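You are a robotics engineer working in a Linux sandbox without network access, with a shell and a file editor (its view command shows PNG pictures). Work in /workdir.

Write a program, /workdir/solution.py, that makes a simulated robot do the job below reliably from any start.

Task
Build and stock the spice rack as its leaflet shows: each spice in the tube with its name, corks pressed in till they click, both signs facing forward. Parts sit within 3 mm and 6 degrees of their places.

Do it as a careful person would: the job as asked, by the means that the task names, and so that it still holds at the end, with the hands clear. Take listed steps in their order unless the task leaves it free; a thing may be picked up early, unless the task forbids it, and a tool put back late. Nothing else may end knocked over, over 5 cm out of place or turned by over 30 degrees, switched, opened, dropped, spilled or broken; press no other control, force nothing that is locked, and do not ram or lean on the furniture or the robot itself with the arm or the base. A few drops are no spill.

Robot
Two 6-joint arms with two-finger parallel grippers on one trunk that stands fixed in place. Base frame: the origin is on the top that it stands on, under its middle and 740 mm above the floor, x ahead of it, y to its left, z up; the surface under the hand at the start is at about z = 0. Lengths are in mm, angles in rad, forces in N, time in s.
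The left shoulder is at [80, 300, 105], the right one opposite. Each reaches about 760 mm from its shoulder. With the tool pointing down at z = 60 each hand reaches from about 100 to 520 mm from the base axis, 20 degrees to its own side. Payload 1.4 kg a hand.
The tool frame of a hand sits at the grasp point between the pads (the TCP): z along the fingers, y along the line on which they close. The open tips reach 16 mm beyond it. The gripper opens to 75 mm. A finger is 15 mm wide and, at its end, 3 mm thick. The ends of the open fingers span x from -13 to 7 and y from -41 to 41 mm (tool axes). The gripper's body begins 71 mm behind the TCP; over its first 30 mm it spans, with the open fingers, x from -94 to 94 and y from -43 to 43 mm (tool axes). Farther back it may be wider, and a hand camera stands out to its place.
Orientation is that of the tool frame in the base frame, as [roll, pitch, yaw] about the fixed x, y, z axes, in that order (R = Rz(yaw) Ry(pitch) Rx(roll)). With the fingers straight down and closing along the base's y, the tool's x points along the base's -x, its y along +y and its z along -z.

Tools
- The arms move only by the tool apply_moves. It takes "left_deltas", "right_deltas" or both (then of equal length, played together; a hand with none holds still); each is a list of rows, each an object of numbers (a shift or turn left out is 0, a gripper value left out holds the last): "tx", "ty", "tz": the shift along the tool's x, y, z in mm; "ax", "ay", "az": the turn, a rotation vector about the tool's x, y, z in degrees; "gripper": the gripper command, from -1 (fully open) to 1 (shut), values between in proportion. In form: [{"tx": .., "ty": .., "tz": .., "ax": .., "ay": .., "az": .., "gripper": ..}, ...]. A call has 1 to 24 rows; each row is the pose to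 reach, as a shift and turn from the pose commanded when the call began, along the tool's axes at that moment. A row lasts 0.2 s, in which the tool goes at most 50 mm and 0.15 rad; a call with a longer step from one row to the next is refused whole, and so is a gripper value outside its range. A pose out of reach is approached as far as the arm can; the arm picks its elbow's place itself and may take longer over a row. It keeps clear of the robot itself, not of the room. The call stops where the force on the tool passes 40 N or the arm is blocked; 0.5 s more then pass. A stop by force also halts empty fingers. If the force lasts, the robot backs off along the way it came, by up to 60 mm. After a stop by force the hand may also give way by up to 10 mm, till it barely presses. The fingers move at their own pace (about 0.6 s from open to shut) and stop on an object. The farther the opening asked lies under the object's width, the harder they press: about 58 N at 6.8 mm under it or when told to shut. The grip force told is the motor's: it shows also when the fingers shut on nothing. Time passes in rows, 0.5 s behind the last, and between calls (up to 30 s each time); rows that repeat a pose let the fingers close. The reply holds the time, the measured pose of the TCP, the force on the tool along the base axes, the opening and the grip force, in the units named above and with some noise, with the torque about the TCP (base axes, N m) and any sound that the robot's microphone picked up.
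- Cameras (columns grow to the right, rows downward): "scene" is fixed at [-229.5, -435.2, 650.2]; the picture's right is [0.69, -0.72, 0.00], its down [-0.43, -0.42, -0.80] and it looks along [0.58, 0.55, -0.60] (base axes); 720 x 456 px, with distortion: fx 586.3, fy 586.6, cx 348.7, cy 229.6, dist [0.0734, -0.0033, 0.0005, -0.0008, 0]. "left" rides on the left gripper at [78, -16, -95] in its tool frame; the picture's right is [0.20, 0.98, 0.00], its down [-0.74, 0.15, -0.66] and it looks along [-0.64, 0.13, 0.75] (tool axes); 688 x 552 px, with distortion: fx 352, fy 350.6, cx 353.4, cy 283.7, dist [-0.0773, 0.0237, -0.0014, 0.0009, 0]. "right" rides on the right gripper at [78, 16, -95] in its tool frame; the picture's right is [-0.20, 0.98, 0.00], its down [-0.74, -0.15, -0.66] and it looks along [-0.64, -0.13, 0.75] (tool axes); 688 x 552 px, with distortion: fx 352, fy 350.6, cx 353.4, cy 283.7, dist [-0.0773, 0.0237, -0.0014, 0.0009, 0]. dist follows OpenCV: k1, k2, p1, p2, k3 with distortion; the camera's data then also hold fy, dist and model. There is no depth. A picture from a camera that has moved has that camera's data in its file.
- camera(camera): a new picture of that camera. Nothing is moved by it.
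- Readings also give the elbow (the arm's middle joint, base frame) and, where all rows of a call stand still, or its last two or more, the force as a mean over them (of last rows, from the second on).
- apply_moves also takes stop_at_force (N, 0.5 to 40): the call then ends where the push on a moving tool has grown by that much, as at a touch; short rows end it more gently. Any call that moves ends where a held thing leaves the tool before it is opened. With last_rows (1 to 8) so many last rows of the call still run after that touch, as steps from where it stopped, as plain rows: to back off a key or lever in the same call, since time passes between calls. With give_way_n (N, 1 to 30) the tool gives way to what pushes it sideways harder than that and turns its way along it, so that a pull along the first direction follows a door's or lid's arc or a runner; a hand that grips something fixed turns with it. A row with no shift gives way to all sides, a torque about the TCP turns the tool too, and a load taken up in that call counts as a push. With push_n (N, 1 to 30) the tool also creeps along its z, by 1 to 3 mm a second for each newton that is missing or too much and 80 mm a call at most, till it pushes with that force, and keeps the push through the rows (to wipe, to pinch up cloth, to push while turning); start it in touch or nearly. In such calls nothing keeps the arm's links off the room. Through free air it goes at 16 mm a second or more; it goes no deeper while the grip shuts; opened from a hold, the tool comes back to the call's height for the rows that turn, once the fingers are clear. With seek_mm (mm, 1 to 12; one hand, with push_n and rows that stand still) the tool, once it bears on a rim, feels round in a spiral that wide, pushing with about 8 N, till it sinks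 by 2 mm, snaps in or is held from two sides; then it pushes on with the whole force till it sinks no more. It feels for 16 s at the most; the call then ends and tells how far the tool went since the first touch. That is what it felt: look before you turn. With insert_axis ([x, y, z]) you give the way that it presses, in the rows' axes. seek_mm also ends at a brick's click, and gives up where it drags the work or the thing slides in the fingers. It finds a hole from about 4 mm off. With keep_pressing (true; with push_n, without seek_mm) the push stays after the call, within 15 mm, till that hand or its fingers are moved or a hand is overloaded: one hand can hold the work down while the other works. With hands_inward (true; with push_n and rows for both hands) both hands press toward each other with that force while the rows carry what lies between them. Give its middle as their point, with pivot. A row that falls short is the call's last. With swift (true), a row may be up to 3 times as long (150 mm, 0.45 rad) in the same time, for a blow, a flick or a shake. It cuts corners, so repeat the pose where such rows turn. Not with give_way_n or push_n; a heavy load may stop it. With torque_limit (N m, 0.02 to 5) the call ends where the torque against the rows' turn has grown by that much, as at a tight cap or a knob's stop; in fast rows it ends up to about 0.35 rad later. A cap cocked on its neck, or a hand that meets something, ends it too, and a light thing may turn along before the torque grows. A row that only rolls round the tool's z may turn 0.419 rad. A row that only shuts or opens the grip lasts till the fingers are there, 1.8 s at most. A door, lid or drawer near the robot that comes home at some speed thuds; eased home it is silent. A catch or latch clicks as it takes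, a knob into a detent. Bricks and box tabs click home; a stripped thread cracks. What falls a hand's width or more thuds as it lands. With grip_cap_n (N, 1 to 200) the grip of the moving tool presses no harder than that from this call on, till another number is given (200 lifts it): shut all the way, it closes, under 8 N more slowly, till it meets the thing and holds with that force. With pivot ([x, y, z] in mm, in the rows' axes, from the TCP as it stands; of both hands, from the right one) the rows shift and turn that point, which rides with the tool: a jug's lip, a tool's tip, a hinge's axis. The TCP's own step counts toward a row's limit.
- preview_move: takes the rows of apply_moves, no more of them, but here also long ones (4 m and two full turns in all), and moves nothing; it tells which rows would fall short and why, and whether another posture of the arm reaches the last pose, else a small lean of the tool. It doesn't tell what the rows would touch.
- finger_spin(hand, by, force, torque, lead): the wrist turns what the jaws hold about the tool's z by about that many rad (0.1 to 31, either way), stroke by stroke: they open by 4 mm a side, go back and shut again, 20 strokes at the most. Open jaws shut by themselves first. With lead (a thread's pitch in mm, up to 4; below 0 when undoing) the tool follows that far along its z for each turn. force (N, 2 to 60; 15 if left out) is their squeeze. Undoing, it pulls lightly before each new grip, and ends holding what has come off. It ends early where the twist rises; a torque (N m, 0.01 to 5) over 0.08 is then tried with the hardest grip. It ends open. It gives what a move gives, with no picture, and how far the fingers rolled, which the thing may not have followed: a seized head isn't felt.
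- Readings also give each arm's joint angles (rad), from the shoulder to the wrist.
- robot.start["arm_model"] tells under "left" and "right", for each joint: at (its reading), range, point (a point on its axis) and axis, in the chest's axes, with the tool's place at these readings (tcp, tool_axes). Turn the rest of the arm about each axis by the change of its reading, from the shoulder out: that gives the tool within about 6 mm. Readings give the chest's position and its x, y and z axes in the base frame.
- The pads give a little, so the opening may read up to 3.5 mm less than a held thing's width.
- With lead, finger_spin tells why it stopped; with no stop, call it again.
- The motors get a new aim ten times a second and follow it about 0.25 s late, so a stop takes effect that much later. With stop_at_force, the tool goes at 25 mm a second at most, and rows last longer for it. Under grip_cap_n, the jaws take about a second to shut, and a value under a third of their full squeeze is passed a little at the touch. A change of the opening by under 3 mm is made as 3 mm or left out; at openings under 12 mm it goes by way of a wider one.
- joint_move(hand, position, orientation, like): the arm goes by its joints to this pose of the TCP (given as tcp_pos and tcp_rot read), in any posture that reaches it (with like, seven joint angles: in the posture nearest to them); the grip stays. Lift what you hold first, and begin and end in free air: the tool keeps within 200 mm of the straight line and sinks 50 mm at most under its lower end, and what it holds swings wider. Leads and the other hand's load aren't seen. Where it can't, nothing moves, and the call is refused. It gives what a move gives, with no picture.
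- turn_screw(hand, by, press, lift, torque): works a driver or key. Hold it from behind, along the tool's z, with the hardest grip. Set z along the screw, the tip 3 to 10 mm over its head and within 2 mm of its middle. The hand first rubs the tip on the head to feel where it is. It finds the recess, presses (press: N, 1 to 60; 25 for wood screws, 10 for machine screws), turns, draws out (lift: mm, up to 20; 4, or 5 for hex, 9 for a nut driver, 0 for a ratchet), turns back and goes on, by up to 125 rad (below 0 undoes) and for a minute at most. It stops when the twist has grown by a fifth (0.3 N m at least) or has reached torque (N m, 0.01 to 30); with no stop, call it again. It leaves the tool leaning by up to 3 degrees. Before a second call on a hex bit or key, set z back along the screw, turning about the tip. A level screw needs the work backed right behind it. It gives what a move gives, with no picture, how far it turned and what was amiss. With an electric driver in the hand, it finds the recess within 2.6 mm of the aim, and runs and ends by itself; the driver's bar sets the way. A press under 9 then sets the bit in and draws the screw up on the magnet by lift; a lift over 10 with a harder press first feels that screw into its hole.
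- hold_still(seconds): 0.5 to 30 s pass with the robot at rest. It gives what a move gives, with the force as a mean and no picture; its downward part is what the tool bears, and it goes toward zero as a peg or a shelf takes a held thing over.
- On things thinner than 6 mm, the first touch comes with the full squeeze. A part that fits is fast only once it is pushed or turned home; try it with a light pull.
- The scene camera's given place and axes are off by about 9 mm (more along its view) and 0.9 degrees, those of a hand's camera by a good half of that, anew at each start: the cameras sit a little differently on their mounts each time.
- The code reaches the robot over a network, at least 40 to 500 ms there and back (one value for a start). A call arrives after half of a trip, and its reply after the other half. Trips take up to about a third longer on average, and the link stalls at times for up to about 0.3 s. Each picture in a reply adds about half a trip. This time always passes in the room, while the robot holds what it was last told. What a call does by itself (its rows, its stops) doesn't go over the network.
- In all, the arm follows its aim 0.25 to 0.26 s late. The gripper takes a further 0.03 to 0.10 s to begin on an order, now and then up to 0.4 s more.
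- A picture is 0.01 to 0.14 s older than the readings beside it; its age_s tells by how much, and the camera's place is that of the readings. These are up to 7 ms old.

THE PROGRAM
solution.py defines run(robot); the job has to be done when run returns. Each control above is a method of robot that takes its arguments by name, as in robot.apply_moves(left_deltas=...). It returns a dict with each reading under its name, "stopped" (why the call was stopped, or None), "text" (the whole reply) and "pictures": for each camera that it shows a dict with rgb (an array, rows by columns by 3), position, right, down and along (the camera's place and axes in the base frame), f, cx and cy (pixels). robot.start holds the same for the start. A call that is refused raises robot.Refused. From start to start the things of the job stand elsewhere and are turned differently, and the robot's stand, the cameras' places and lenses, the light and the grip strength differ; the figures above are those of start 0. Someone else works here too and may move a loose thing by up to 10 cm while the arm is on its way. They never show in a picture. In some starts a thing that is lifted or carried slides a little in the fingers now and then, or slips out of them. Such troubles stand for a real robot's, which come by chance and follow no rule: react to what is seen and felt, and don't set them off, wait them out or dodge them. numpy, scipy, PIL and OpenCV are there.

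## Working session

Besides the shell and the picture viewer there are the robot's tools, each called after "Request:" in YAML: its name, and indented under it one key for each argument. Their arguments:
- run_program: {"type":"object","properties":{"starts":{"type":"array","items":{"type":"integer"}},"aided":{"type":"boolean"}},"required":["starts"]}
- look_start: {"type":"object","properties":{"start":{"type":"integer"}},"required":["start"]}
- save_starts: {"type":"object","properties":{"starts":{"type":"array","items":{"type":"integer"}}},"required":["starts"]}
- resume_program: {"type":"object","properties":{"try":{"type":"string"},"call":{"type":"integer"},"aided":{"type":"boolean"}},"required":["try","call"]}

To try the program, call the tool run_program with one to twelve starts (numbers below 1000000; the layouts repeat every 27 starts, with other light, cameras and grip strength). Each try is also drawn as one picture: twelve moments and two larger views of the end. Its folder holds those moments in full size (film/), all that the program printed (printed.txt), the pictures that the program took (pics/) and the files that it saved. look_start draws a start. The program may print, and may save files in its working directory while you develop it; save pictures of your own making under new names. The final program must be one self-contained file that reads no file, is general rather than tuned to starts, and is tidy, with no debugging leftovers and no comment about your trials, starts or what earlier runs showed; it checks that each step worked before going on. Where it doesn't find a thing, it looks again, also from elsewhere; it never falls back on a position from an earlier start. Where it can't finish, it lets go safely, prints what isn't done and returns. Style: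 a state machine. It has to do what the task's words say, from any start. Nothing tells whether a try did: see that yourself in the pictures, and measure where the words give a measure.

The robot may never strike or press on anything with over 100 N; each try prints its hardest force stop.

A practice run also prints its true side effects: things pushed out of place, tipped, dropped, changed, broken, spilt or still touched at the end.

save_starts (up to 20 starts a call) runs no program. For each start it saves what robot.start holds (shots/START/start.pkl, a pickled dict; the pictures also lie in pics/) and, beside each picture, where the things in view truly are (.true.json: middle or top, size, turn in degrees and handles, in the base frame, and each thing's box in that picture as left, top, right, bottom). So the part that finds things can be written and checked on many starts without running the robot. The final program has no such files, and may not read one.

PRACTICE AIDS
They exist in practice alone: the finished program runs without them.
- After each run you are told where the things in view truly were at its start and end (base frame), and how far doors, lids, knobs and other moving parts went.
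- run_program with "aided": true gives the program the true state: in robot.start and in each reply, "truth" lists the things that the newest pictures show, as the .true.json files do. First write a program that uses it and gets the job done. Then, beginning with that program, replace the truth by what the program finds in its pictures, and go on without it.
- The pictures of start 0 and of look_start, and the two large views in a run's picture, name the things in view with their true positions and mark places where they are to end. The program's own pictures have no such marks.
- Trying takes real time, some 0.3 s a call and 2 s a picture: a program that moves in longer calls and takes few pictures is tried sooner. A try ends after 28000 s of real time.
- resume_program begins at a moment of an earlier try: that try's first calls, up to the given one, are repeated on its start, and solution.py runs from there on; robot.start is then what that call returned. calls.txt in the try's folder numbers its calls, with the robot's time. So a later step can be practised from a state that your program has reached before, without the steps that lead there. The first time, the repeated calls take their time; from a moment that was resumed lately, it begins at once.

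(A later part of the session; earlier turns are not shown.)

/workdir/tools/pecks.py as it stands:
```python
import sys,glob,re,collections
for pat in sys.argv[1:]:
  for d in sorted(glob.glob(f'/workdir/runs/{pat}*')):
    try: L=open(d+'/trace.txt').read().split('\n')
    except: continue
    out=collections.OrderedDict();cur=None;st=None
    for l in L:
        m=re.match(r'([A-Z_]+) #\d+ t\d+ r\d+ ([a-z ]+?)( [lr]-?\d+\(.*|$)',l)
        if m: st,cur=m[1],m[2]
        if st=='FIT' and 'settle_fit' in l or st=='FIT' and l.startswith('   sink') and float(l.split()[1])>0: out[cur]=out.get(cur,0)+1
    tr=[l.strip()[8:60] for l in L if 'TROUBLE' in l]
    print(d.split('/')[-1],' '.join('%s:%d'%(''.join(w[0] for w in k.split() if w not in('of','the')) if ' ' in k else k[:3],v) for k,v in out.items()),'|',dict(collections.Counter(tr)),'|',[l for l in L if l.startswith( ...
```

Request:
run_program:
  starts: [27,46,48,44,45,47]
  aided: true

```text
start 27: the program ran to its end; ended at 2347 s after 696 calls; force stops 0; side effects: none; picture: runs/017_start27/film.png
truly, at the start (base frame, mm): rack base middle [405.0, 62.0, 11.0], turned -81.0 degrees; top rail middle [188.0, 114.0, 6.0], turned 159.0 degrees; rack upright middle [339.0, -115.0, 42.0], turned -82.0 degrees; rack upright middle [346.0, -171.0, 42.0], turned -82.0 degrees; red-labelled tube middle [369.0, 361.0, 53.0], turned 61.0 degrees; long cinnamon bark middle [436.0, 243.0, 45.0], turned -89.0 degrees; blue-labelled tube middle [435.0, 303.0, 58.0], turned -89.0 degrees; vanilla pod bundle middle [346.0, 242.0, 47.0], turned -89.0 degrees; green-labelled tube middle [124.0, 221.0, 53.0], turned -127.0 degrees; lemongrass stalk middle [256.0, 241.0, 47.0], turned -89.0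 degrees; header sign middle [416.0, -133.0, 90.0], turned -82.0 degrees; price sign middle [276.0, -152.0, 23.0], turned -82.0 degrees; cork stopper middle [218.0, -3.0, 13.0], turned -83.0 degrees; cork stopper middle [133.0, -118.0, 13.0], turned -126.0 degrees; cork stopper middle [144.0, -56.0, 13.0], turned -90.0 degrees; iron bridge middle [410.0, -315.0, 27.0], turned -90.0 degrees
truly, at the end (base frame, mm): rack base middle [406.0, 62.0, 11.0], turned -81.0 degrees; top rail middle [406.0, 63.0, 76.0], turned 99.0 degrees; rack upright middle [392.0, 151.0, 46.0], turned -81.0 degrees; rack upright middle [421.0, -26.0, 46.0], turned -81.0 degrees; red-labelled tube middle [397.0, 114.0, 63.0], turned 25.0 degrees; long cinnamon bark middle [395.0, 114.0, 54.0], turned -96.0 degrees; blue-labelled tube middle [405.0, 63.0, 63.0], turned -124.0 degrees; vanilla pod bundle middle [404.0, 63.0, 56.0], turned -108.0 degrees; green-labelled tube middle [414.0, 12.0, 63.0], turned 174.0 degrees; lemongrass stalk middle [413.0, 12.0, 56.0], turned -139.0 degrees; header sign middle [438.0, 67.0, 95.0], turned -81.0 degrees; price sign middle [371.0, 57.0, 28.0], turned -81.0 degrees; cork stopper middle [414.0, 12.0, 117.0], turned -74.0 degrees; cork stopper middle [397.0, 114.0, 117.0], turned -88.0 degrees; cork stopper middle [405.0, 63.0, 117.0], turned -65.0 degrees; napkin middle [128.0, 517.0, 17.0], its own corners [[145.0, 559.0, 1.0], [205.0, 531.0, 13.0], [173.0, 482.0, 10.0], [17.0, 543.0, 1.0]], 30% lying open
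left upright: in place
right upright: in place
top rail: in place
red tube: in place
blue tube: in place
green tube: in place
cinnamon: in place
vanilla: in place
lemongrass: in place
cork of the red tube: in place
cork of the blue tube: in place
cork of the green tube: in place
price sign: in place
header sign: in place
INSPECT: the header sign isn't in its place
header sign: in place
The spice rack is built and stocked.

start 46: the program ran to its end; ended at 2179 s after 704 calls; force stops 0; side effects: none; picture: runs/017_start46/film.png
truly, at the start (base frame, mm): rack base middle [387.0, 83.0, 11.0], turned 82.0 degrees; top rail middle [256.0, 76.0, 6.0], turned -87.0 degrees; rack upright middle [326.0, -95.0, 42.0], turned -96.0 degrees; rack upright middle [320.0, -151.0, 42.0], turned -96.0 degrees; red-labelled tube middle [351.0, 353.0, 53.0], turned -7.0 degrees; long cinnamon bark middle [427.0, 249.0, 45.0], turned -90.0 degrees; blue-labelled tube middle [118.0, 130.0, 53.0], turned 66.0 degrees; vanilla pod bundle middle [337.0, 249.0, 47.0], turned -90.0 degrees; green-labelled tube middle [179.0, 68.0, 53.0], turned 142.0 degrees; lemongrass stalk middle [247.0, 249.0, 47.0], turned -90.0 degrees; header sign middle [396.0, -131.0, 90.0], turned -96.0 degrees; price sign middle [256.0, -116.0, 23.0], turned -96.0 degrees; cork stopper middle [119.0, 56.0, 13.0], turned -20.0 degrees; cork stopper middle [152.0, -69.0, 13.0], turned -133.0 degrees; cork stopper middle [20.0, -95.0, 13.0], turned -89.0 degrees; iron bridge middle [410.0, -315.0, 27.0], turned -90.0 degrees
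truly, at the end (base frame, mm): rack base middle [386.0, 85.0, 11.0], turned -98.0 degrees; top rail middle [385.0, 85.0, 76.0], turned -98.0 degrees; rack upright middle [398.0, 174.0, 46.0], turned -98.0 degrees; rack upright middle [374.0, -4.0, 46.0], turned -98.0 degrees; red-labelled tube middle [392.0, 137.0, 63.0], turned -44.0 degrees; long cinnamon bark middle [392.0, 136.0, 54.0], turned -97.0 degrees; blue-labelled tube middle [385.0, 85.0, 63.0], turned 58.0 degrees; vanilla pod bundle middle [385.0, 85.0, 56.0], turned -112.0 degrees; green-labelled tube middle [378.0, 34.0, 63.0], turned 162.0 degrees; lemongrass stalk middle [377.0, 36.0, 56.0], turned -69.0 degrees; header sign middle [420.0, 80.0, 95.0], turned -98.0 degrees; price sign middle [351.0, 89.0, 28.0], turned -98.0 degrees; cork stopper middle [385.0, 85.0, 117.0], turned -12.0 degrees; cork stopper middle [392.0, 137.0, 117.0], turned -110.0 degrees; cork stopper middle [378.0, 34.0, 117.0], turned -49.0 degrees; napkin middle [128.0, 517.0, 17.0], its own corners [[145.0, 559.0, 1.0], [205.0, 531.0, 9.0], [173.0, 482.0, 11.0], [17.0, 543.0, 1.0]], 30% lying open
CARRY: the left arm was stopped: stopped in row 4 (left hand): the held thing left the tool; the commanded pose is now the measured one
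rack base: found
rack base: found
left upright: in place
right upright: in place
top rail: in place
red tube: in place
blue tube: in place
green tube: in place
cinnamon: in place
vanilla: in place
lemongrass: in place
cork of the red tube: in place
cork of the blue tube: in place
GRASP: the fingers missed the cork of the green tube
SEARCH: the right arm fell short
cork of the green tube: found
cork of the green tube: in place
price sign: in place
header sign: in place
The spice rack is built and stocked.

start 48: the program ran to its end; ended at 2013 s after 621 calls; force stops 0; side effects: none; picture: runs/017_start48/film.png
truly, at the start (base frame, mm): rack base middle [370.0, 64.0, 11.0], turned -101.0 degrees; top rail middle [223.0, 21.0, 6.0], turned -89.0 degrees; rack upright middle [372.0, -114.0, 42.0], turned -92.0 degrees; rack upright middle [370.0, -170.0, 42.0], turned -92.0 degrees; red-labelled tube middle [61.0, 124.0, 53.0], turned 67.0 degrees; long cinnamon bark middle [434.0, 229.0, 45.0], turned -93.0 degrees; blue-labelled tube middle [370.0, 359.0, 53.0], turned 134.0 degrees; vanilla pod bundle middle [344.0, 233.0, 47.0], turned -93.0 degrees; green-labelled tube middle [119.0, 154.0, 53.0], turned -24.0 degrees; lemongrass stalk middle [254.0, 238.0, 47.0], turned -93.0 degrees; header sign middle [445.0, -144.0, 90.0], turned -92.0 degrees; price sign middle [304.0, -139.0, 23.0], turned -92.0 degrees; cork stopper middle [125.0, -153.0, 13.0], turned -126.0 degrees; cork stopper middle [116.0, 0.0, 13.0], turned -74.0 degrees; iron bridge middle [410.0, -315.0, 27.0], turned -90.0 degrees; burr spindle middle [465.0, -350.0, 64.0], turned -90.0 degrees
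truly, at the end (base frame, mm): rack base middle [370.0, 64.0, 11.0], turned -101.0 degrees; top rail middle [370.0, 63.0, 76.0], turned -101.0 degrees; rack upright middle [387.0, 152.0, 46.0], turned -101.0 degrees; rack upright middle [353.0, -25.0, 46.0], turned -101.0 degrees; red-labelled tube middle [379.0, 115.0, 63.0], turned -168.0 degrees; long cinnamon bark middle [379.0, 116.0, 54.0], turned -101.0 degrees; blue-labelled tube middle [370.0, 64.0, 63.0], turned 78.0 degrees; vanilla pod bundle middle [369.0, 65.0, 56.0], turned -116.0 degrees; green-labelled tube middle [360.0, 13.0, 63.0], turned -48.0 degrees; lemongrass stalk middle [359.0, 14.0, 56.0], turned -69.0 degrees; header sign middle [403.0, 57.0, 95.0], turned -101.0 degrees; price sign middle [335.0, 70.0, 28.0], turned -101.0 degrees; cork stopper middle [370.0, 64.0, 117.0], turned -60.0 degrees; cork stopper middle [379.0, 115.0, 117.0], turned 49.0 degrees; cork stopper middle [360.0, 13.0, 117.0], turned 15.0 degrees; napkin middle [128.0, 517.0, 17.0], its own corners [[145.0, 559.0, 1.0], [205.0, 531.0, 13.0], [173.0, 482.0, 10.0], [17.0, 543.0, 1.0]], 30% lying open
cork of the green tube: found
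left upright: in place
right upright: in place
top rail: in place
red tube: in place
blue tube: in place
green tube: in place
cinnamon: in place
vanilla: in place
lemongrass: in place
cork of the red tube: in place
cork of the blue tube: in place
cork of the green tube: in place
price sign: in place
header sign: in place
The spice rack is built and stocked.

start 44: the program ran to its end; ended at 1870 s after 603 calls; force stops 0; side effects: none; picture: runs/017_start44/film.png
truly, at the start (base frame, mm): rack base middle [394.0, 94.0, 11.0], turned -96.0 degrees; top rail middle [255.0, 84.0, 6.0], turned -100.0 degrees; rack upright middle [342.0, -90.0, 42.0], turned -95.0 degrees; rack upright middle [337.0, -146.0, 42.0], turned -95.0 degrees; red-labelled tube middle [166.0, 315.0, 53.0], turned -120.0 degrees; long cinnamon bark middle [427.0, 249.0, 45.0], turned -90.0 degrees; blue-labelled tube middle [538.0, 359.0, 53.0], turned 173.0 degrees; vanilla pod bundle middle [337.0, 249.0, 47.0], turned -90.0 degrees; green-labelled tube middle [174.0, 166.0, 53.0], turned -158.0 degrees; lemongrass stalk middle [247.0, 249.0, 47.0], turned -90.0 degrees; header sign middle [413.0, -125.0, 90.0], turned -95.0 degrees; price sign middle [273.0, -112.0, 23.0], turned -95.0 degrees; cork stopper middle [80.0, -100.0, 13.0], turned -97.0 degrees; cork stopper middle [139.0, -36.0, 13.0], turned 50.0 degrees; cork stopper middle [161.0, -187.0, 13.0], turned 157.0 degrees; iron bridge middle [410.0, -315.0, 27.0], turned -90.0 degrees
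truly, at the end (base frame, mm): rack base middle [393.0, 94.0, 11.0], turned -96.0 degrees; top rail middle [393.0, 94.0, 76.0], turned -97.0 degrees; rack upright middle [403.0, 183.0, 46.0], turned -97.0 degrees; rack upright middle [383.0, 5.0, 46.0], turned -96.0 degrees; red-labelled tube middle [400.0, 146.0, 63.0], turned 173.0 degrees; long cinnamon bark middle [400.0, 147.0, 54.0], turned -97.0 degrees; blue-labelled tube middle [394.0, 95.0, 63.0], turned -175.0 degrees; vanilla pod bundle middle [394.0, 96.0, 56.0], turned -111.0 degrees; green-labelled tube middle [387.0, 42.0, 63.0], turned 166.0 degrees; lemongrass stalk middle [387.0, 43.0, 56.0], turned -156.0 degrees; header sign middle [426.0, 91.0, 95.0], turned -96.0 degrees; price sign middle [358.0, 97.0, 28.0], turned -96.0 degrees; cork stopper middle [394.0, 94.0, 117.0], turned -91.0 degrees; cork stopper middle [400.0, 146.0, 117.0], turned 73.0 degrees; cork stopper middle [387.0, 42.0, 117.0], turned 136.0 degrees; napkin middle [128.0, 517.0, 17.0], its own corners [[145.0, 559.0, 1.0], [205.0, 531.0, 13.0], [173.0, 482.0, 10.0], [17.0, 543.0, 1.0]], 30% lying open
left upright: in place
right upright: in place
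top rail: in place
red tube: in place
blue tube: in place
green tube: in place
cinnamon: in place
vanilla: in place
lemongrass: in place
cork of the red tube: in place
cork of the blue tube: in place
cork of the green tube: in place
price sign: in place
CHECK: the header sign isn't in its place
header sign: in place
The spice rack is built and stocked.

start 45: the program ran to its end; ended at 1804 s after 621 calls; force stops 0; side effects: none; picture: runs/017_start45/film.png
truly, at the start (base frame, mm): rack base middle [393.0, 361.0, 11.0], turned -93.0 degrees; top rail middle [284.0, 376.0, 6.0], turned -88.0 degrees; rack upright middle [371.0, 187.0, 42.0], turned -95.0 degrees; rack upright middle [366.0, 131.0, 42.0], turned -95.0 degrees; red-labelled tube middle [147.0, 425.0, 53.0], turned -5.0 degrees; long cinnamon bark middle [427.0, 549.0, 45.0], turned -90.0 degrees; blue-labelled tube middle [203.0, 438.0, 53.0], turned 170.0 degrees; vanilla pod bundle middle [337.0, 549.0, 47.0], turned -90.0 degrees; green-labelled tube middle [83.0, 597.0, 53.0], turned -119.0 degrees; lemongrass stalk middle [247.0, 549.0, 47.0], turned -90.0 degrees; header sign middle [442.0, 153.0, 90.0], turned -95.0 degrees; price sign middle [302.0, 165.0, 23.0], turned -95.0 degrees; cork stopper middle [217.0, 103.0, 13.0], turned -101.0 degrees; cork stopper middle [164.0, 555.0, 13.0], turned -160.0 degrees; cork stopper middle [206.0, 280.0, 13.0], turned 160.0 degrees; steel crank middle [367.0, -381.0, 9.0], turned -90.0 degrees
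truly, at the end (base frame, mm): rack base middle [393.0, 361.0, 11.0], turned -92.0 degrees; top rail middle [392.0, 362.0, 76.0], turned 87.0 degrees; rack upright middle [396.0, 452.0, 46.0], turned -92.0 degrees; rack upright middle [388.0, 272.0, 46.0], turned -92.0 degrees; red-labelled tube middle [394.0, 413.0, 63.0], turned -97.0 degrees; long cinnamon bark middle [394.0, 413.0, 54.0], turned -107.0 degrees; blue-labelled tube middle [392.0, 361.0, 63.0], turned 108.0 degrees; vanilla pod bundle middle [390.0, 360.0, 56.0], turned -121.0 degrees; green-labelled tube middle [390.0, 310.0, 63.0], turned 148.0 degrees; lemongrass stalk middle [386.0, 309.0, 56.0], turned -138.0 degrees; header sign middle [441.0, 153.0, 90.0], turned -95.0 degrees; price sign middle [182.0, 71.0, 2.0], turned -121.0 degrees; cork stopper middle [390.0, 310.0, 117.0], turned -103.0 degrees; cork stopper middle [394.0, 413.0, 117.0], turned -176.0 degrees; cork stopper middle [392.0, 361.0, 117.0], turned -51.0 degrees; filling stand middle [337.0, 580.0, 9.0], turned -90.0 degrees
left upright: in place
right upright: in place
top rail: in place
red tube: in place
blue tube: in place
green tube: in place
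cinnamon: in place
vanilla: in place
lemongrass: in place
cork of the red tube: in place
cork of the blue tube: in place
cork of the green tube: in place
CARRY: the left arm has no free way
CARRY: the left arm has no free way
REACH: the price sign has been moved
GRASP: the fingers missed the price sign
price sign: found
REACH: the price sign has been moved
GRASP: the fingers missed the price sign
price sign: found
GRASP: the fingers missed the price sign
price sign: found
REACH: the price sign has been moved
GRASP: the fingers missed the price sign
price sign: found
Not done: price sign, header sign

start 47: the program ran to its end; ended at 1441 s after 490 calls; force stops 0; side effects: none; picture: runs/017_start47/film.png
truly, at the start (base frame, mm): rack base middle [377.0, 279.0, 11.0], turned -86.0 degrees; top rail middle [250.0, 290.0, 6.0], turned -96.0 degrees; rack upright middle [365.0, 106.0, 42.0], turned -97.0 degrees; rack upright middle [358.0, 51.0, 42.0], turned -97.0 degrees; red-labelled tube middle [365.0, 560.0, 53.0], turned 8.0 degrees; long cinnamon bark middle [427.0, 449.0, 45.0], turned -90.0 degrees; blue-labelled tube middle [139.0, 495.0, 53.0], turned -12.0 degrees; vanilla pod bundle middle [337.0, 449.0, 47.0], turned -90.0 degrees; green-labelled tube middle [175.0, 435.0, 53.0], turned 106.0 degrees; lemongrass stalk middle [247.0, 449.0, 47.0], turned -90.0 degrees; header sign middle [435.0, 69.0, 90.0], turned -97.0 degrees; price sign middle [295.0, 87.0, 23.0], turned -97.0 degrees; cork stopper middle [353.0, -46.0, 13.0], turned -149.0 degrees; cork stopper middle [544.0, 1.0, 13.0], turned -1.0 degrees; cork stopper middle [130.0, 190.0, 13.0], turned -52.0 degrees; walnut mill box middle [402.0, -310.0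, 67.0], turned -90.0 degrees
truly, at the end (base frame, mm): rack base middle [377.0, 279.0, 11.0], turned -86.0 degrees; top rail middle [376.0, 279.0, 76.0], turned 94.0 degrees; rack upright middle [382.0, 189.0, 46.0], turned -86.0 degrees; rack upright middle [371.0, 369.0, 46.0], turned -86.0 degrees; red-labelled tube middle [374.0, 330.0, 63.0], turned -33.0 degrees; blue-labelled tube middle [376.0, 279.0, 63.0], turned -112.0 degrees; green-labelled tube middle [380.0, 227.0, 63.0], turned 4.0 degrees; header sign middle [434.0, 69.0, 90.0], turned -97.0 degrees; price sign middle [295.0, 87.0, 23.0], turned -97.0 degrees; cork stopper middle [374.0, 330.0, 117.0], turned -100.0 degrees; cork stopper middle [376.0, 279.0, 117.0], turned -56.0 degrees; filling stand middle [337.0, 480.0, 9.0], turned -90.0 degrees; steel crank middle [367.0, -481.0, 9.0], turned -90.0 degrees; walnut mill box middle [402.0, -310.0, 67.0], turned -90.0 degrees; ring burr middle [447.0, -445.0, 10.0], turned -55.0 degrees; napkin middle [128.0, 717.0, 17.0], its own corners [[145.0, 759.0, 1.0], [205.0, 731.0, 13.0], [173.0, 682.0, 10.0], [17.0, 743.0, 1.0]], 30% lying open
cork of the blue tube: found
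cork of the green tube: not found
cork of the green tube: found
left upright: in place
right upright: in place
top rail: in place
red tube: in place
blue tube: in place
green tube: in place
cinnamon: in place
vanilla: in place
lemongrass: in place
cork of the red tube: in place
cork of the blue tube: in place
REACH: the cork of the green tube has been moved
REACH: the cork of the green tube isn't where it was
cork of the green tube: found
Not done: cork of the green tube, price sign, header sign
```

```bash
cd /workdir; python tools/pecks.py 017 | cut -c1-420; for s in 27 44; do echo == $s; awk '/^BALANCE/{p=1} p' runs/017_start$s/trace.txt | grep -E "^(BAL|REL|CHE|INS|REA|AIM)|lean|header|TROUBLE|pressed" | cut -c1-130; done
```

```text
017_start27  | {"the header sign isn't in its place": 1} | ['END t2346 r1426 cpu107 mem338 calls696']
017_start44  | {"the header sign isn't in its place": 1} | ['END t1870 r1167 cpu96 mem338 calls603']
017_start45  | {'the left arm has no free way': 2, 'the price sign has been moved': 3, 'the fingers missed the price sign': 4} | ['END t1804 r1095 cpu155 mem339 calls621']
017_start46  | {'the left arm was stopped: stopped in row 4 (left han': 1, 'the fingers missed the cork of the green tube': 1, 'the right arm fell short': 1} | ['END t2179 r1265 cpu119 mem342 calls704']
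017_start47  | {'the cork of the green tube has been moved': 1, "the cork of the green tube isn't where it was": 1} | ['END t1441 r872 cpu125 mem357 calls490']
017_start48  | {} | ['END t2012 r1200 cpu100 mem356 calls621']
== 27
BALANCE #578 t2006 r1198 header sign
    lean         sup 0.83 n  48 [-0.6 -0.5 -0.3 -1.4 -0.1  0. ] w1
   lean -1.41
    lean         sup 0.62 n  48 [ 0.1  0.4  0.   1.4 -0.  -0.1] w1
   lean 2.63
    lean         sup 0.81 n  50 [ 0.   0.1  0.   1.1 -0.   0. ] w1
   lean 1.6
    lean         sup 0.77 n  48 [ 0.1 -0.1 -0.   1.9  0.   0.2] w1
   lean 1.92
    lean         sup 0.58 n  58 [ 0.4  0.5 -0.  -1.7  0.   0.3] w1
   lean -2.23
RELEASE #614 t2105 r1280 header sign
CHECK #616 t2110 r1282 header sign
    judge:header sign sup 0.74 n  66 [-0.1 -0.9  0.  -1.7 -0.2  0. ] w1
INSPECT #617 t2110 r1283 header sign
    judge:header sign sup 0.85 n  61 [ 0.   0.1 -0.3 -2.   0.2  0. ] w1
    judge:header sign sup 0.93 n  90 [-0.2  0.2 -0.4 -1.9  0.   0. ] w1
    judge:header sign sup 0.85 n  96 [-0.2  0.3 -0.1 -2.   0.2  0. ] w1
  TROUBLE the header sign isn't in its place
RECOVER #625 t2133 r1296 header sign
   plan header sign l60(1.0,1.0) cpu98
REACH #625 t2133 r1297 header sign [443.9  69.9   9.5]
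GRASP #628 t2141 r1300 header sign
CARRY #638 t2169 r1312 header sign
AIM #639 t2171 r1313 header sign 0
   pressed [-0.1 -2.3  0.5 -0.2 -0.5 -0.1]
BALANCE #654 t2241 r1354 header sign
    lean         sup 0.75 n  47 [-0.1 -0.4  0.2  1.8 -0.1 -0.1] w1
   lean 1.77
    lean         sup 0.82 n  59 [ 0.3 -0.5  0.1 -2.3 -0.  -0.2] w1
   lean -3.47
    lean         sup 0.78 n  47 [-0.   0.2  0.   2.5  0.  -0. ] w1
   lean 1.99
    lean         sup 0.82 n  59 [-0.1  0.1  0.  -2.  -0.  -0.2] w1
   lean -2.98
    lean         sup 0.71 n  47 [ 0.1  0.  -0.   1.1  0.  -0.1] w1
   lean 0.6
RELEASE #686 t2317 r1411 header sign
CHECK #688 t2323 r1412 header sign
    judge:header sign sup 0.68 n  78 [-0.  -0.8  4.3  1.2 -1.2  0. ] w1
    judge:header sign sup 0.72 n  82 [ 0.1 -0.9  0.1  1.   0.   0. ] w1
INSPECT #689 t2323 r1414 header sign
    judge:header sign sup 0.88 n  95 [ 0.4 -0.4 -0.5  1.2  0.1  0. ] w1
    judge:header sign sup 0.93 n  96 [ 0.3 -0.4 -0.5  1.   0.2  0. ] w1
    judge:header sign sup 0.84 n  96 [ 0.3 -0.2 -0.1  1.2  0.2  0. ] w1
== 44
BALANCE #521 t1647 r1016 header sign
    lean         sup 0.80 n  47 [-0.2 -0.5 -0.1  2.4 -0.  -0. ] w1
   lean 2.44
    lean         sup 0.69 n  59 [-0.8 -0.6 -0.6 -0.7 -0.2 -0.3] w1
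   lean -1.87
    lean         sup 0.57 n  59 [-0.3 -0.3 -0.1 -2.1 -0.  -0.1] w1
   lean -2.62
    lean         sup 0.60 n  47 [-0.3 -0.5 -0.   2.5 -0.   0. ] w1
   lean 2.51
    lean         sup 0.43 n  62 [-0.2 -0.1  0.1 -1.7  0.  -0.2] w1
   lean -2.18
RELEASE #551 t1709 r1071 header sign
CHECK #553 t1714 r1073 header sign
    judge:header sign sup 0.81 n 112 [-0.1  0.2  0.5 -4.7  0.2  0. ] w1
    judge:header sign sup 0.81 n 112 [-0.1  0.1  0.5 -4.7  0.2  0. ] w1
  TROUBLE the header sign isn't in its place
RECOVER #554 t1714 r1075 header sign
   plan header sign r50(0.6,1.0) cpu90
REACH #556 t1719 r1077 header sign [429.5  90.9  10.9]
GRASP #559 t1722 r1079 header sign
CARRY #569 t1748 r1089 header sign
AIM #570 t1750 r1090 header sign 0
   pressed [ 0.8  0.9  1.4 -0.1 -0.7 -0.2]
BALANCE #585 t1817 r1136 header sign
    lean         sup 0.72 n  49 [-0.5 -0.3 -0.4  0.9 -0.1 -0. ] w1
   lean 0.91
RELEASE #591 t1837 r1151 header sign
CHECK #593 t1842 r1152 header sign
    judge:header sign sup 0.81 n  92 [-0.1  0.2  1.3  1.2  0.   0. ] w1
INSPECT #594 t1842 r1153 header sign
    judge:header sign sup 0.70 n  73 [-0.1 -0.1 -1.1  0.7 -0.5  0. ] w1
    judge:header sign sup 0.61 n  33 [ 0.1 -0.1 -0.   0.4  0.2  0. ] w1
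    judge:header sign sup 0.77 n   5 [ 0.1 -0.1 -0.   0.1  0.2  0. ] w1
```

View /workdir/runs/017_start27/film.png

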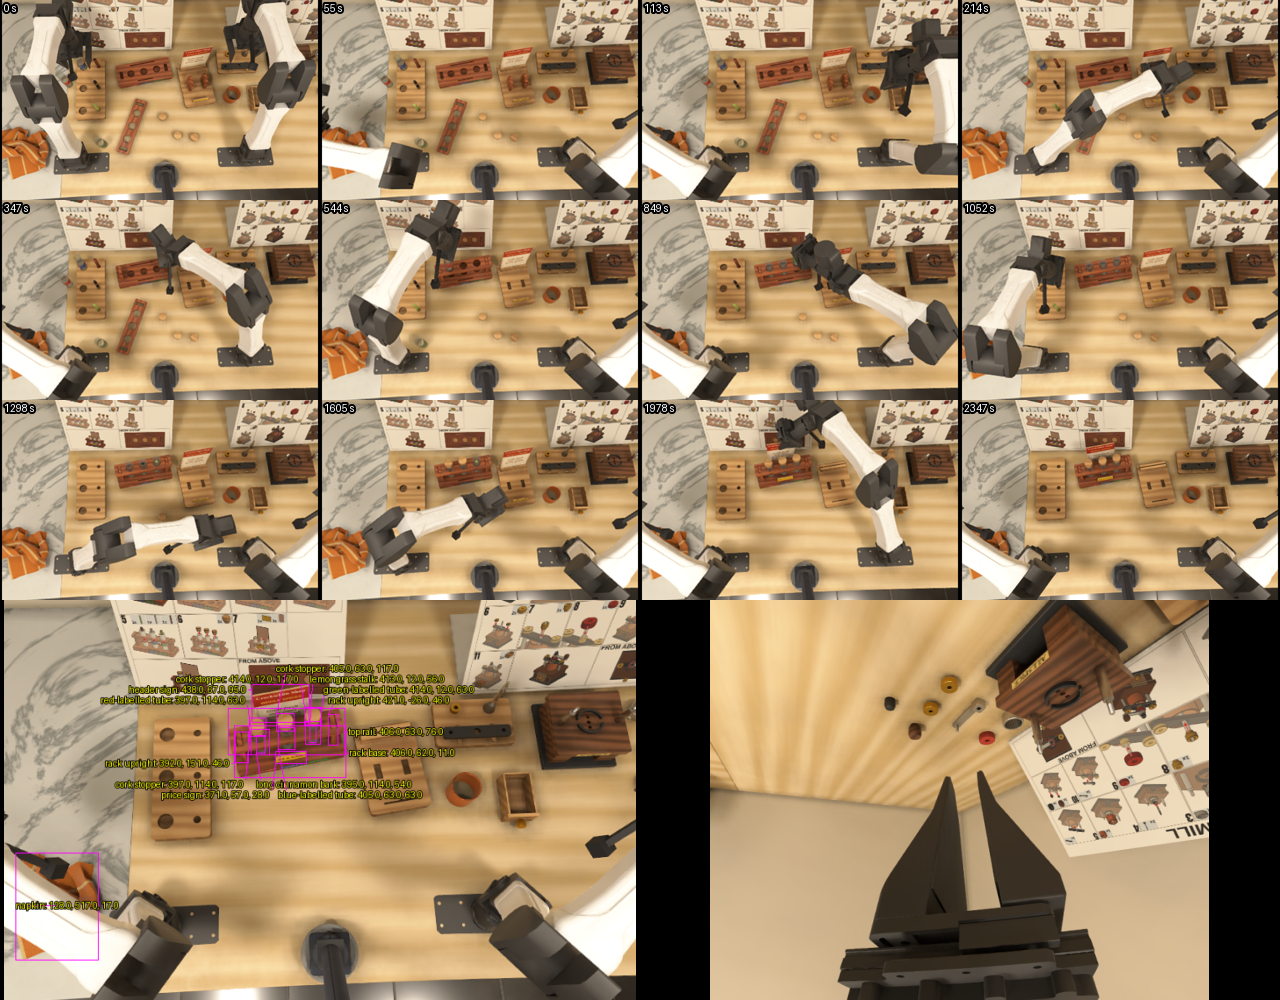

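```bash
cd /workdir && awk '/plan price/{p=1} p' runs/017_start45/trace.txt | cut -c1-150 | head -90
```

```text
   plan price sign l49(2.6,3.2) cpu78
REACH #465 t1378 r833 price sign [301.8 166.1   6.5]
   pic 468
    spot         sup 0.80 n  62 [-0.7  1.6  0.7 -0.   0.1  1.4] w2.5
GRASP #468 t1385 r837 price sign
   pic 472
    spot         sup 0.93 n  62 [ 0.1 -0.1  0.4 -0.1  0.  -0.1] w1.5
   gap 59.7
   pic 476
    look_at_grip sup 0.93 n  67 [ 0.7  0.2 -0.9  0.   0.1  0. ] w2.5
CARRY #476 t1399 r846 price sign
  TROUBLE the left arm has no free way
RECOVER #476 t1399 r871 price sign
   gap 59.7
REPLAN #479 t1427 r886 price sign
   plan price sign l49(0.0,8.9) cpu103
CARRY #480 t1427 r887 price sign
  TROUBLE the left arm has no free way
RECOVER #480 t1427 r910 price sign
   gap 59.7
REPLAN #482 t1452 r920 price sign
   plan price sign l49(0.0,3.0)|l39(0.4,4.8) cpu126
CARRY #483 t1452 r921 price sign
SET_DOWN #484 t1455 r922 price sign
   pic 485
    look_at_grip sup 0.90 n  67 [-0.3 -0.   0.3  0.  -0.   0.1] w2.5
   sink -15 False [ 2.2 -5.5  5.2 -1.3 -0.7 -0.1] [0. 0.]
RELEASE #490 t1482 r939 price sign
REACH #492 t1486 r940 price sign [196.   68.    5.6]
   pic 495
    spot         sup 0.53 n  94 [ 8.1 10.3 27.1 -0.1  0.1 -0.8] w5
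  TROUBLE the price sign has been moved
RECOVER #495 t1488 r942 price sign
   plan price sign l54(0.4,3.9) cpu127
REACH #497 t1488 r943 price sign [204.1  78.3  32.8]
   pic 500
    spot         sup 0.51 n 105 [ 1.8  4.4 -6.8 -0.   0.  -0.7] w2.5
GRASP #500 t1492 r945 price sign
   pic 504
    spot         sup 0.46 n  98 [ 2.   3.3 -2.4  0.1 -0.  -0.3] w1.5
   gap 0.0
  TROUBLE the fingers missed the price sign
RECOVER #507 t1513 r953 price sign
SEARCH #509 t1517 r954 price sign
   sightings price sign 55@288,-50,0(-31,-76)
   plan price sign r40(0.5,0.5)|l45(0.7,4.0) cpu132
REACH #524 t1550 r975 price sign [288.4 -50.9   0.1]
   pic 527
    spot         sup 0.61 n  91 [ 0.8  8.9 20.1  0.   0.1 -1.4] w5
  TROUBLE the price sign has been moved
RECOVER #527 t1557 r978 price sign
   plan price sign r40(0.4,0.5)|l45(0.7,4.0) cpu133
REACH #528 t1557 r978 price sign [289.2 -42.   20.2]
   pic 531
    spot         sup 0.41 n  91 [ 7.2  2.   2.4 -0.   0.2 -2. ] w2.5
GRASP #531 t1560 r980 price sign
   pic 535
    spot         sup 0.41 n  86 [ 2.3 -0.8 -0.3 -0.   0.1 -0.5] w1.5
   gap 0.0
  TROUBLE the fingers missed the price sign
RECOVER #539 t1587 r989 price sign
SEARCH #541 t1591 r990 price sign
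   sightings price sign 64@282,-99,1(-30,-74)
   plan price sign r40(0.5,0.5)|l40(0.5,4.9) cpu139
REACH #557 t1631 r1014 price sign [282.2 -99.6   1.4]
   pic 562
    spot         sup 0.62 n  91 [ 3.2 -3.8  4.3 -0.1  0.1 -1.9] w2.5
GRASP #562 t1647 r1020 price sign
   pic 567
    spot         sup 0.67 n  91 [-1.2  0.2  1.6 -0.1  0.4 -0.9] w1.5
   gap 0.0
  TROUBLE the fingers missed the price sign
RECOVER #571 t1680 r1034 price sign
SEARCH #573 t1684 r1035 price sign
   sightings price sign 53@285,-92,1(-31,-75)
   plan price sign r40(0.5,0.5)|l40(0.5,4.9) cpu147
REACH #588 t1716 r1056 price sign [285.1 -92.2   1.4]
   pic 593
    spot         sup 0.70 n  91 [-1.7 -8.5  6.8 -0.   0.1 -1.7] w5
  TROUBLE the price sign has been moved
RECOVER #593 t1731 r1061 price sign
   plan price sign r40(0.5,0.5)|l40(0.5,4.9) cpu148
REACH #594 t1731 r1062 price sign [ 283.4 -100.6    8.1]
   pic 597
    spot         sup 0.70 n  91 [ 0.8 -1.3  0.4 -0.   0.1 -0. ] w2.5
GRASP #597 t1734 r1064 price sign
   pic 601
    spot         sup 0.68 n  91 [-2.3  0.7 -1.  -0.   0.2  0.5] w1.5
   gap 0.0
  TROUBLE the fingers missed the price sign
```

```bash
cd /workdir && head -32 runs/017_start47/trace.txt | cut -c1-150; awk '/plan cork of the green/{p=1} p' runs/017_start47/trace.txt | cut -c1-150 | head -50
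```

```text
WAKE #0 t0 r0 
SURVEY #20 t24 r13 
   sightings top rail 79@247,290,2(-38,-72)
   sightings header sign 64@433,69,5(-14,-34)
   sightings left upright 72@357,49,7(-49,-98) 62@364,106,7(-46,-92)
   sightings price sign 73@294,86,6(-26,-82)
   sightings cinnamon 71@425,449,4(-48,-93) 65@245,450,5(-7,-71) 58@335,449,5(-29,-65)
   sightings red tube 63@136,496,0(-3,-2) 62@364,560,0(-84,-111) 60@173,435,0(0,-39)
   sightings cork of the red tube 52@352,-45,0(-24,-67)
SEARCH #72 t129 r177 cork of the blue tube
   sightings cork of the blue tube 69@543,0,0(-25,-70)
SEARCH #85 t185 r208 cork of the green tube
   sightings cork of the green tube 
SEARCH #101 t229 r235 cork of the green tube
   sightings cork of the green tube 55@123,197,0(-22,-63)
   plan left upright l27(0.4,0.2) cpu67
REACH #117 t279 r263 left upright [357.4  48.3   7. ]
   pic 122
    spot         sup 0.78 n  98 [ 0.1  1.8  1.2 -0.  -0.1  1.3] w2.5
GRASP #122 t294 r268 left upright
   pic 126
    spot         sup 0.73 n  90 [ 0.3  0.8  0.1 -0.   0.1  0.2] w1.5
   gap 11.2
   pic 130
    look_at_grip sup 0.74 n  53 [-0.5  0.  -0.2 -0.3  0.   0. ] w2.5
CARRY #130 t307 r274 left upright
AIM #131 t311 r277 left upright 0
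   pic 132
    look_at_grip sup 0.62 n  53 [-0.  -0.1  0.2 -0.2 -0.2 -0. ] w2.5
    locate_rack  sup 0.80 n 184 [-2.3 -4.9  0.3 -0.   0.6  0.7] w7
   pic 136
    look_at_grip sup 0.60 n  53 [ 0.  -0.1 -0.  -0.  -0.1  0.1] w2.5
   plan cork of the green tube l6(2.7,1.0) cpu104
REACH #464 t1368 r819 cork of the green tube [123.8 197.2   0.1]
   pic 467
    spot         sup 0.65 n 150 [ 4.6 -8.   4.4 -0.   0.2  0. ] w5
  TROUBLE the cork of the green tube has been moved
RECOVER #467 t1375 r823 cork of the green tube
   plan cork of the green tube l6(1.8,1.0) cpu107
REACH #470 t1375 r826 cork of the green tube [128.4 189.3   4.4]
   pic 473
    spot         sup 0.13 n 150 [ 3.5  7.4  2.7 -0.   0.   0. ] w2.5
  TROUBLE the cork of the green tube isn't where it was
RECOVER #473 t1380 r829 cork of the green tube
SEARCH #473 t1380 r829 cork of the green tube
   sightings cork of the green tube 46@127,288,0(-24,-68)
   plan cork of the green tube NONE cpu119
   plan cork of the green tube NONE cpu124
GIVE_UP #488 t1420 r866 cork of the green tube
END t1441 r872 cpu125 mem357 calls490
```

```bash
cd /workdir && wc -l lib/*.py src/wrap.py
```

```text
   220 lib/10_geometry.py
    53 lib/20_hand.py
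   145 lib/30_shapes.py
   214 lib/40_vision.py
   194 lib/50_calibrate.py
   196 lib/60_parts.py
   181 lib/65_find.py
   179 lib/70_arm.py
   278 lib/75_bench.py
   387 lib/80_plan.py
   533 lib/90_job.py
    97 src/wrap.py
  2677 total
```

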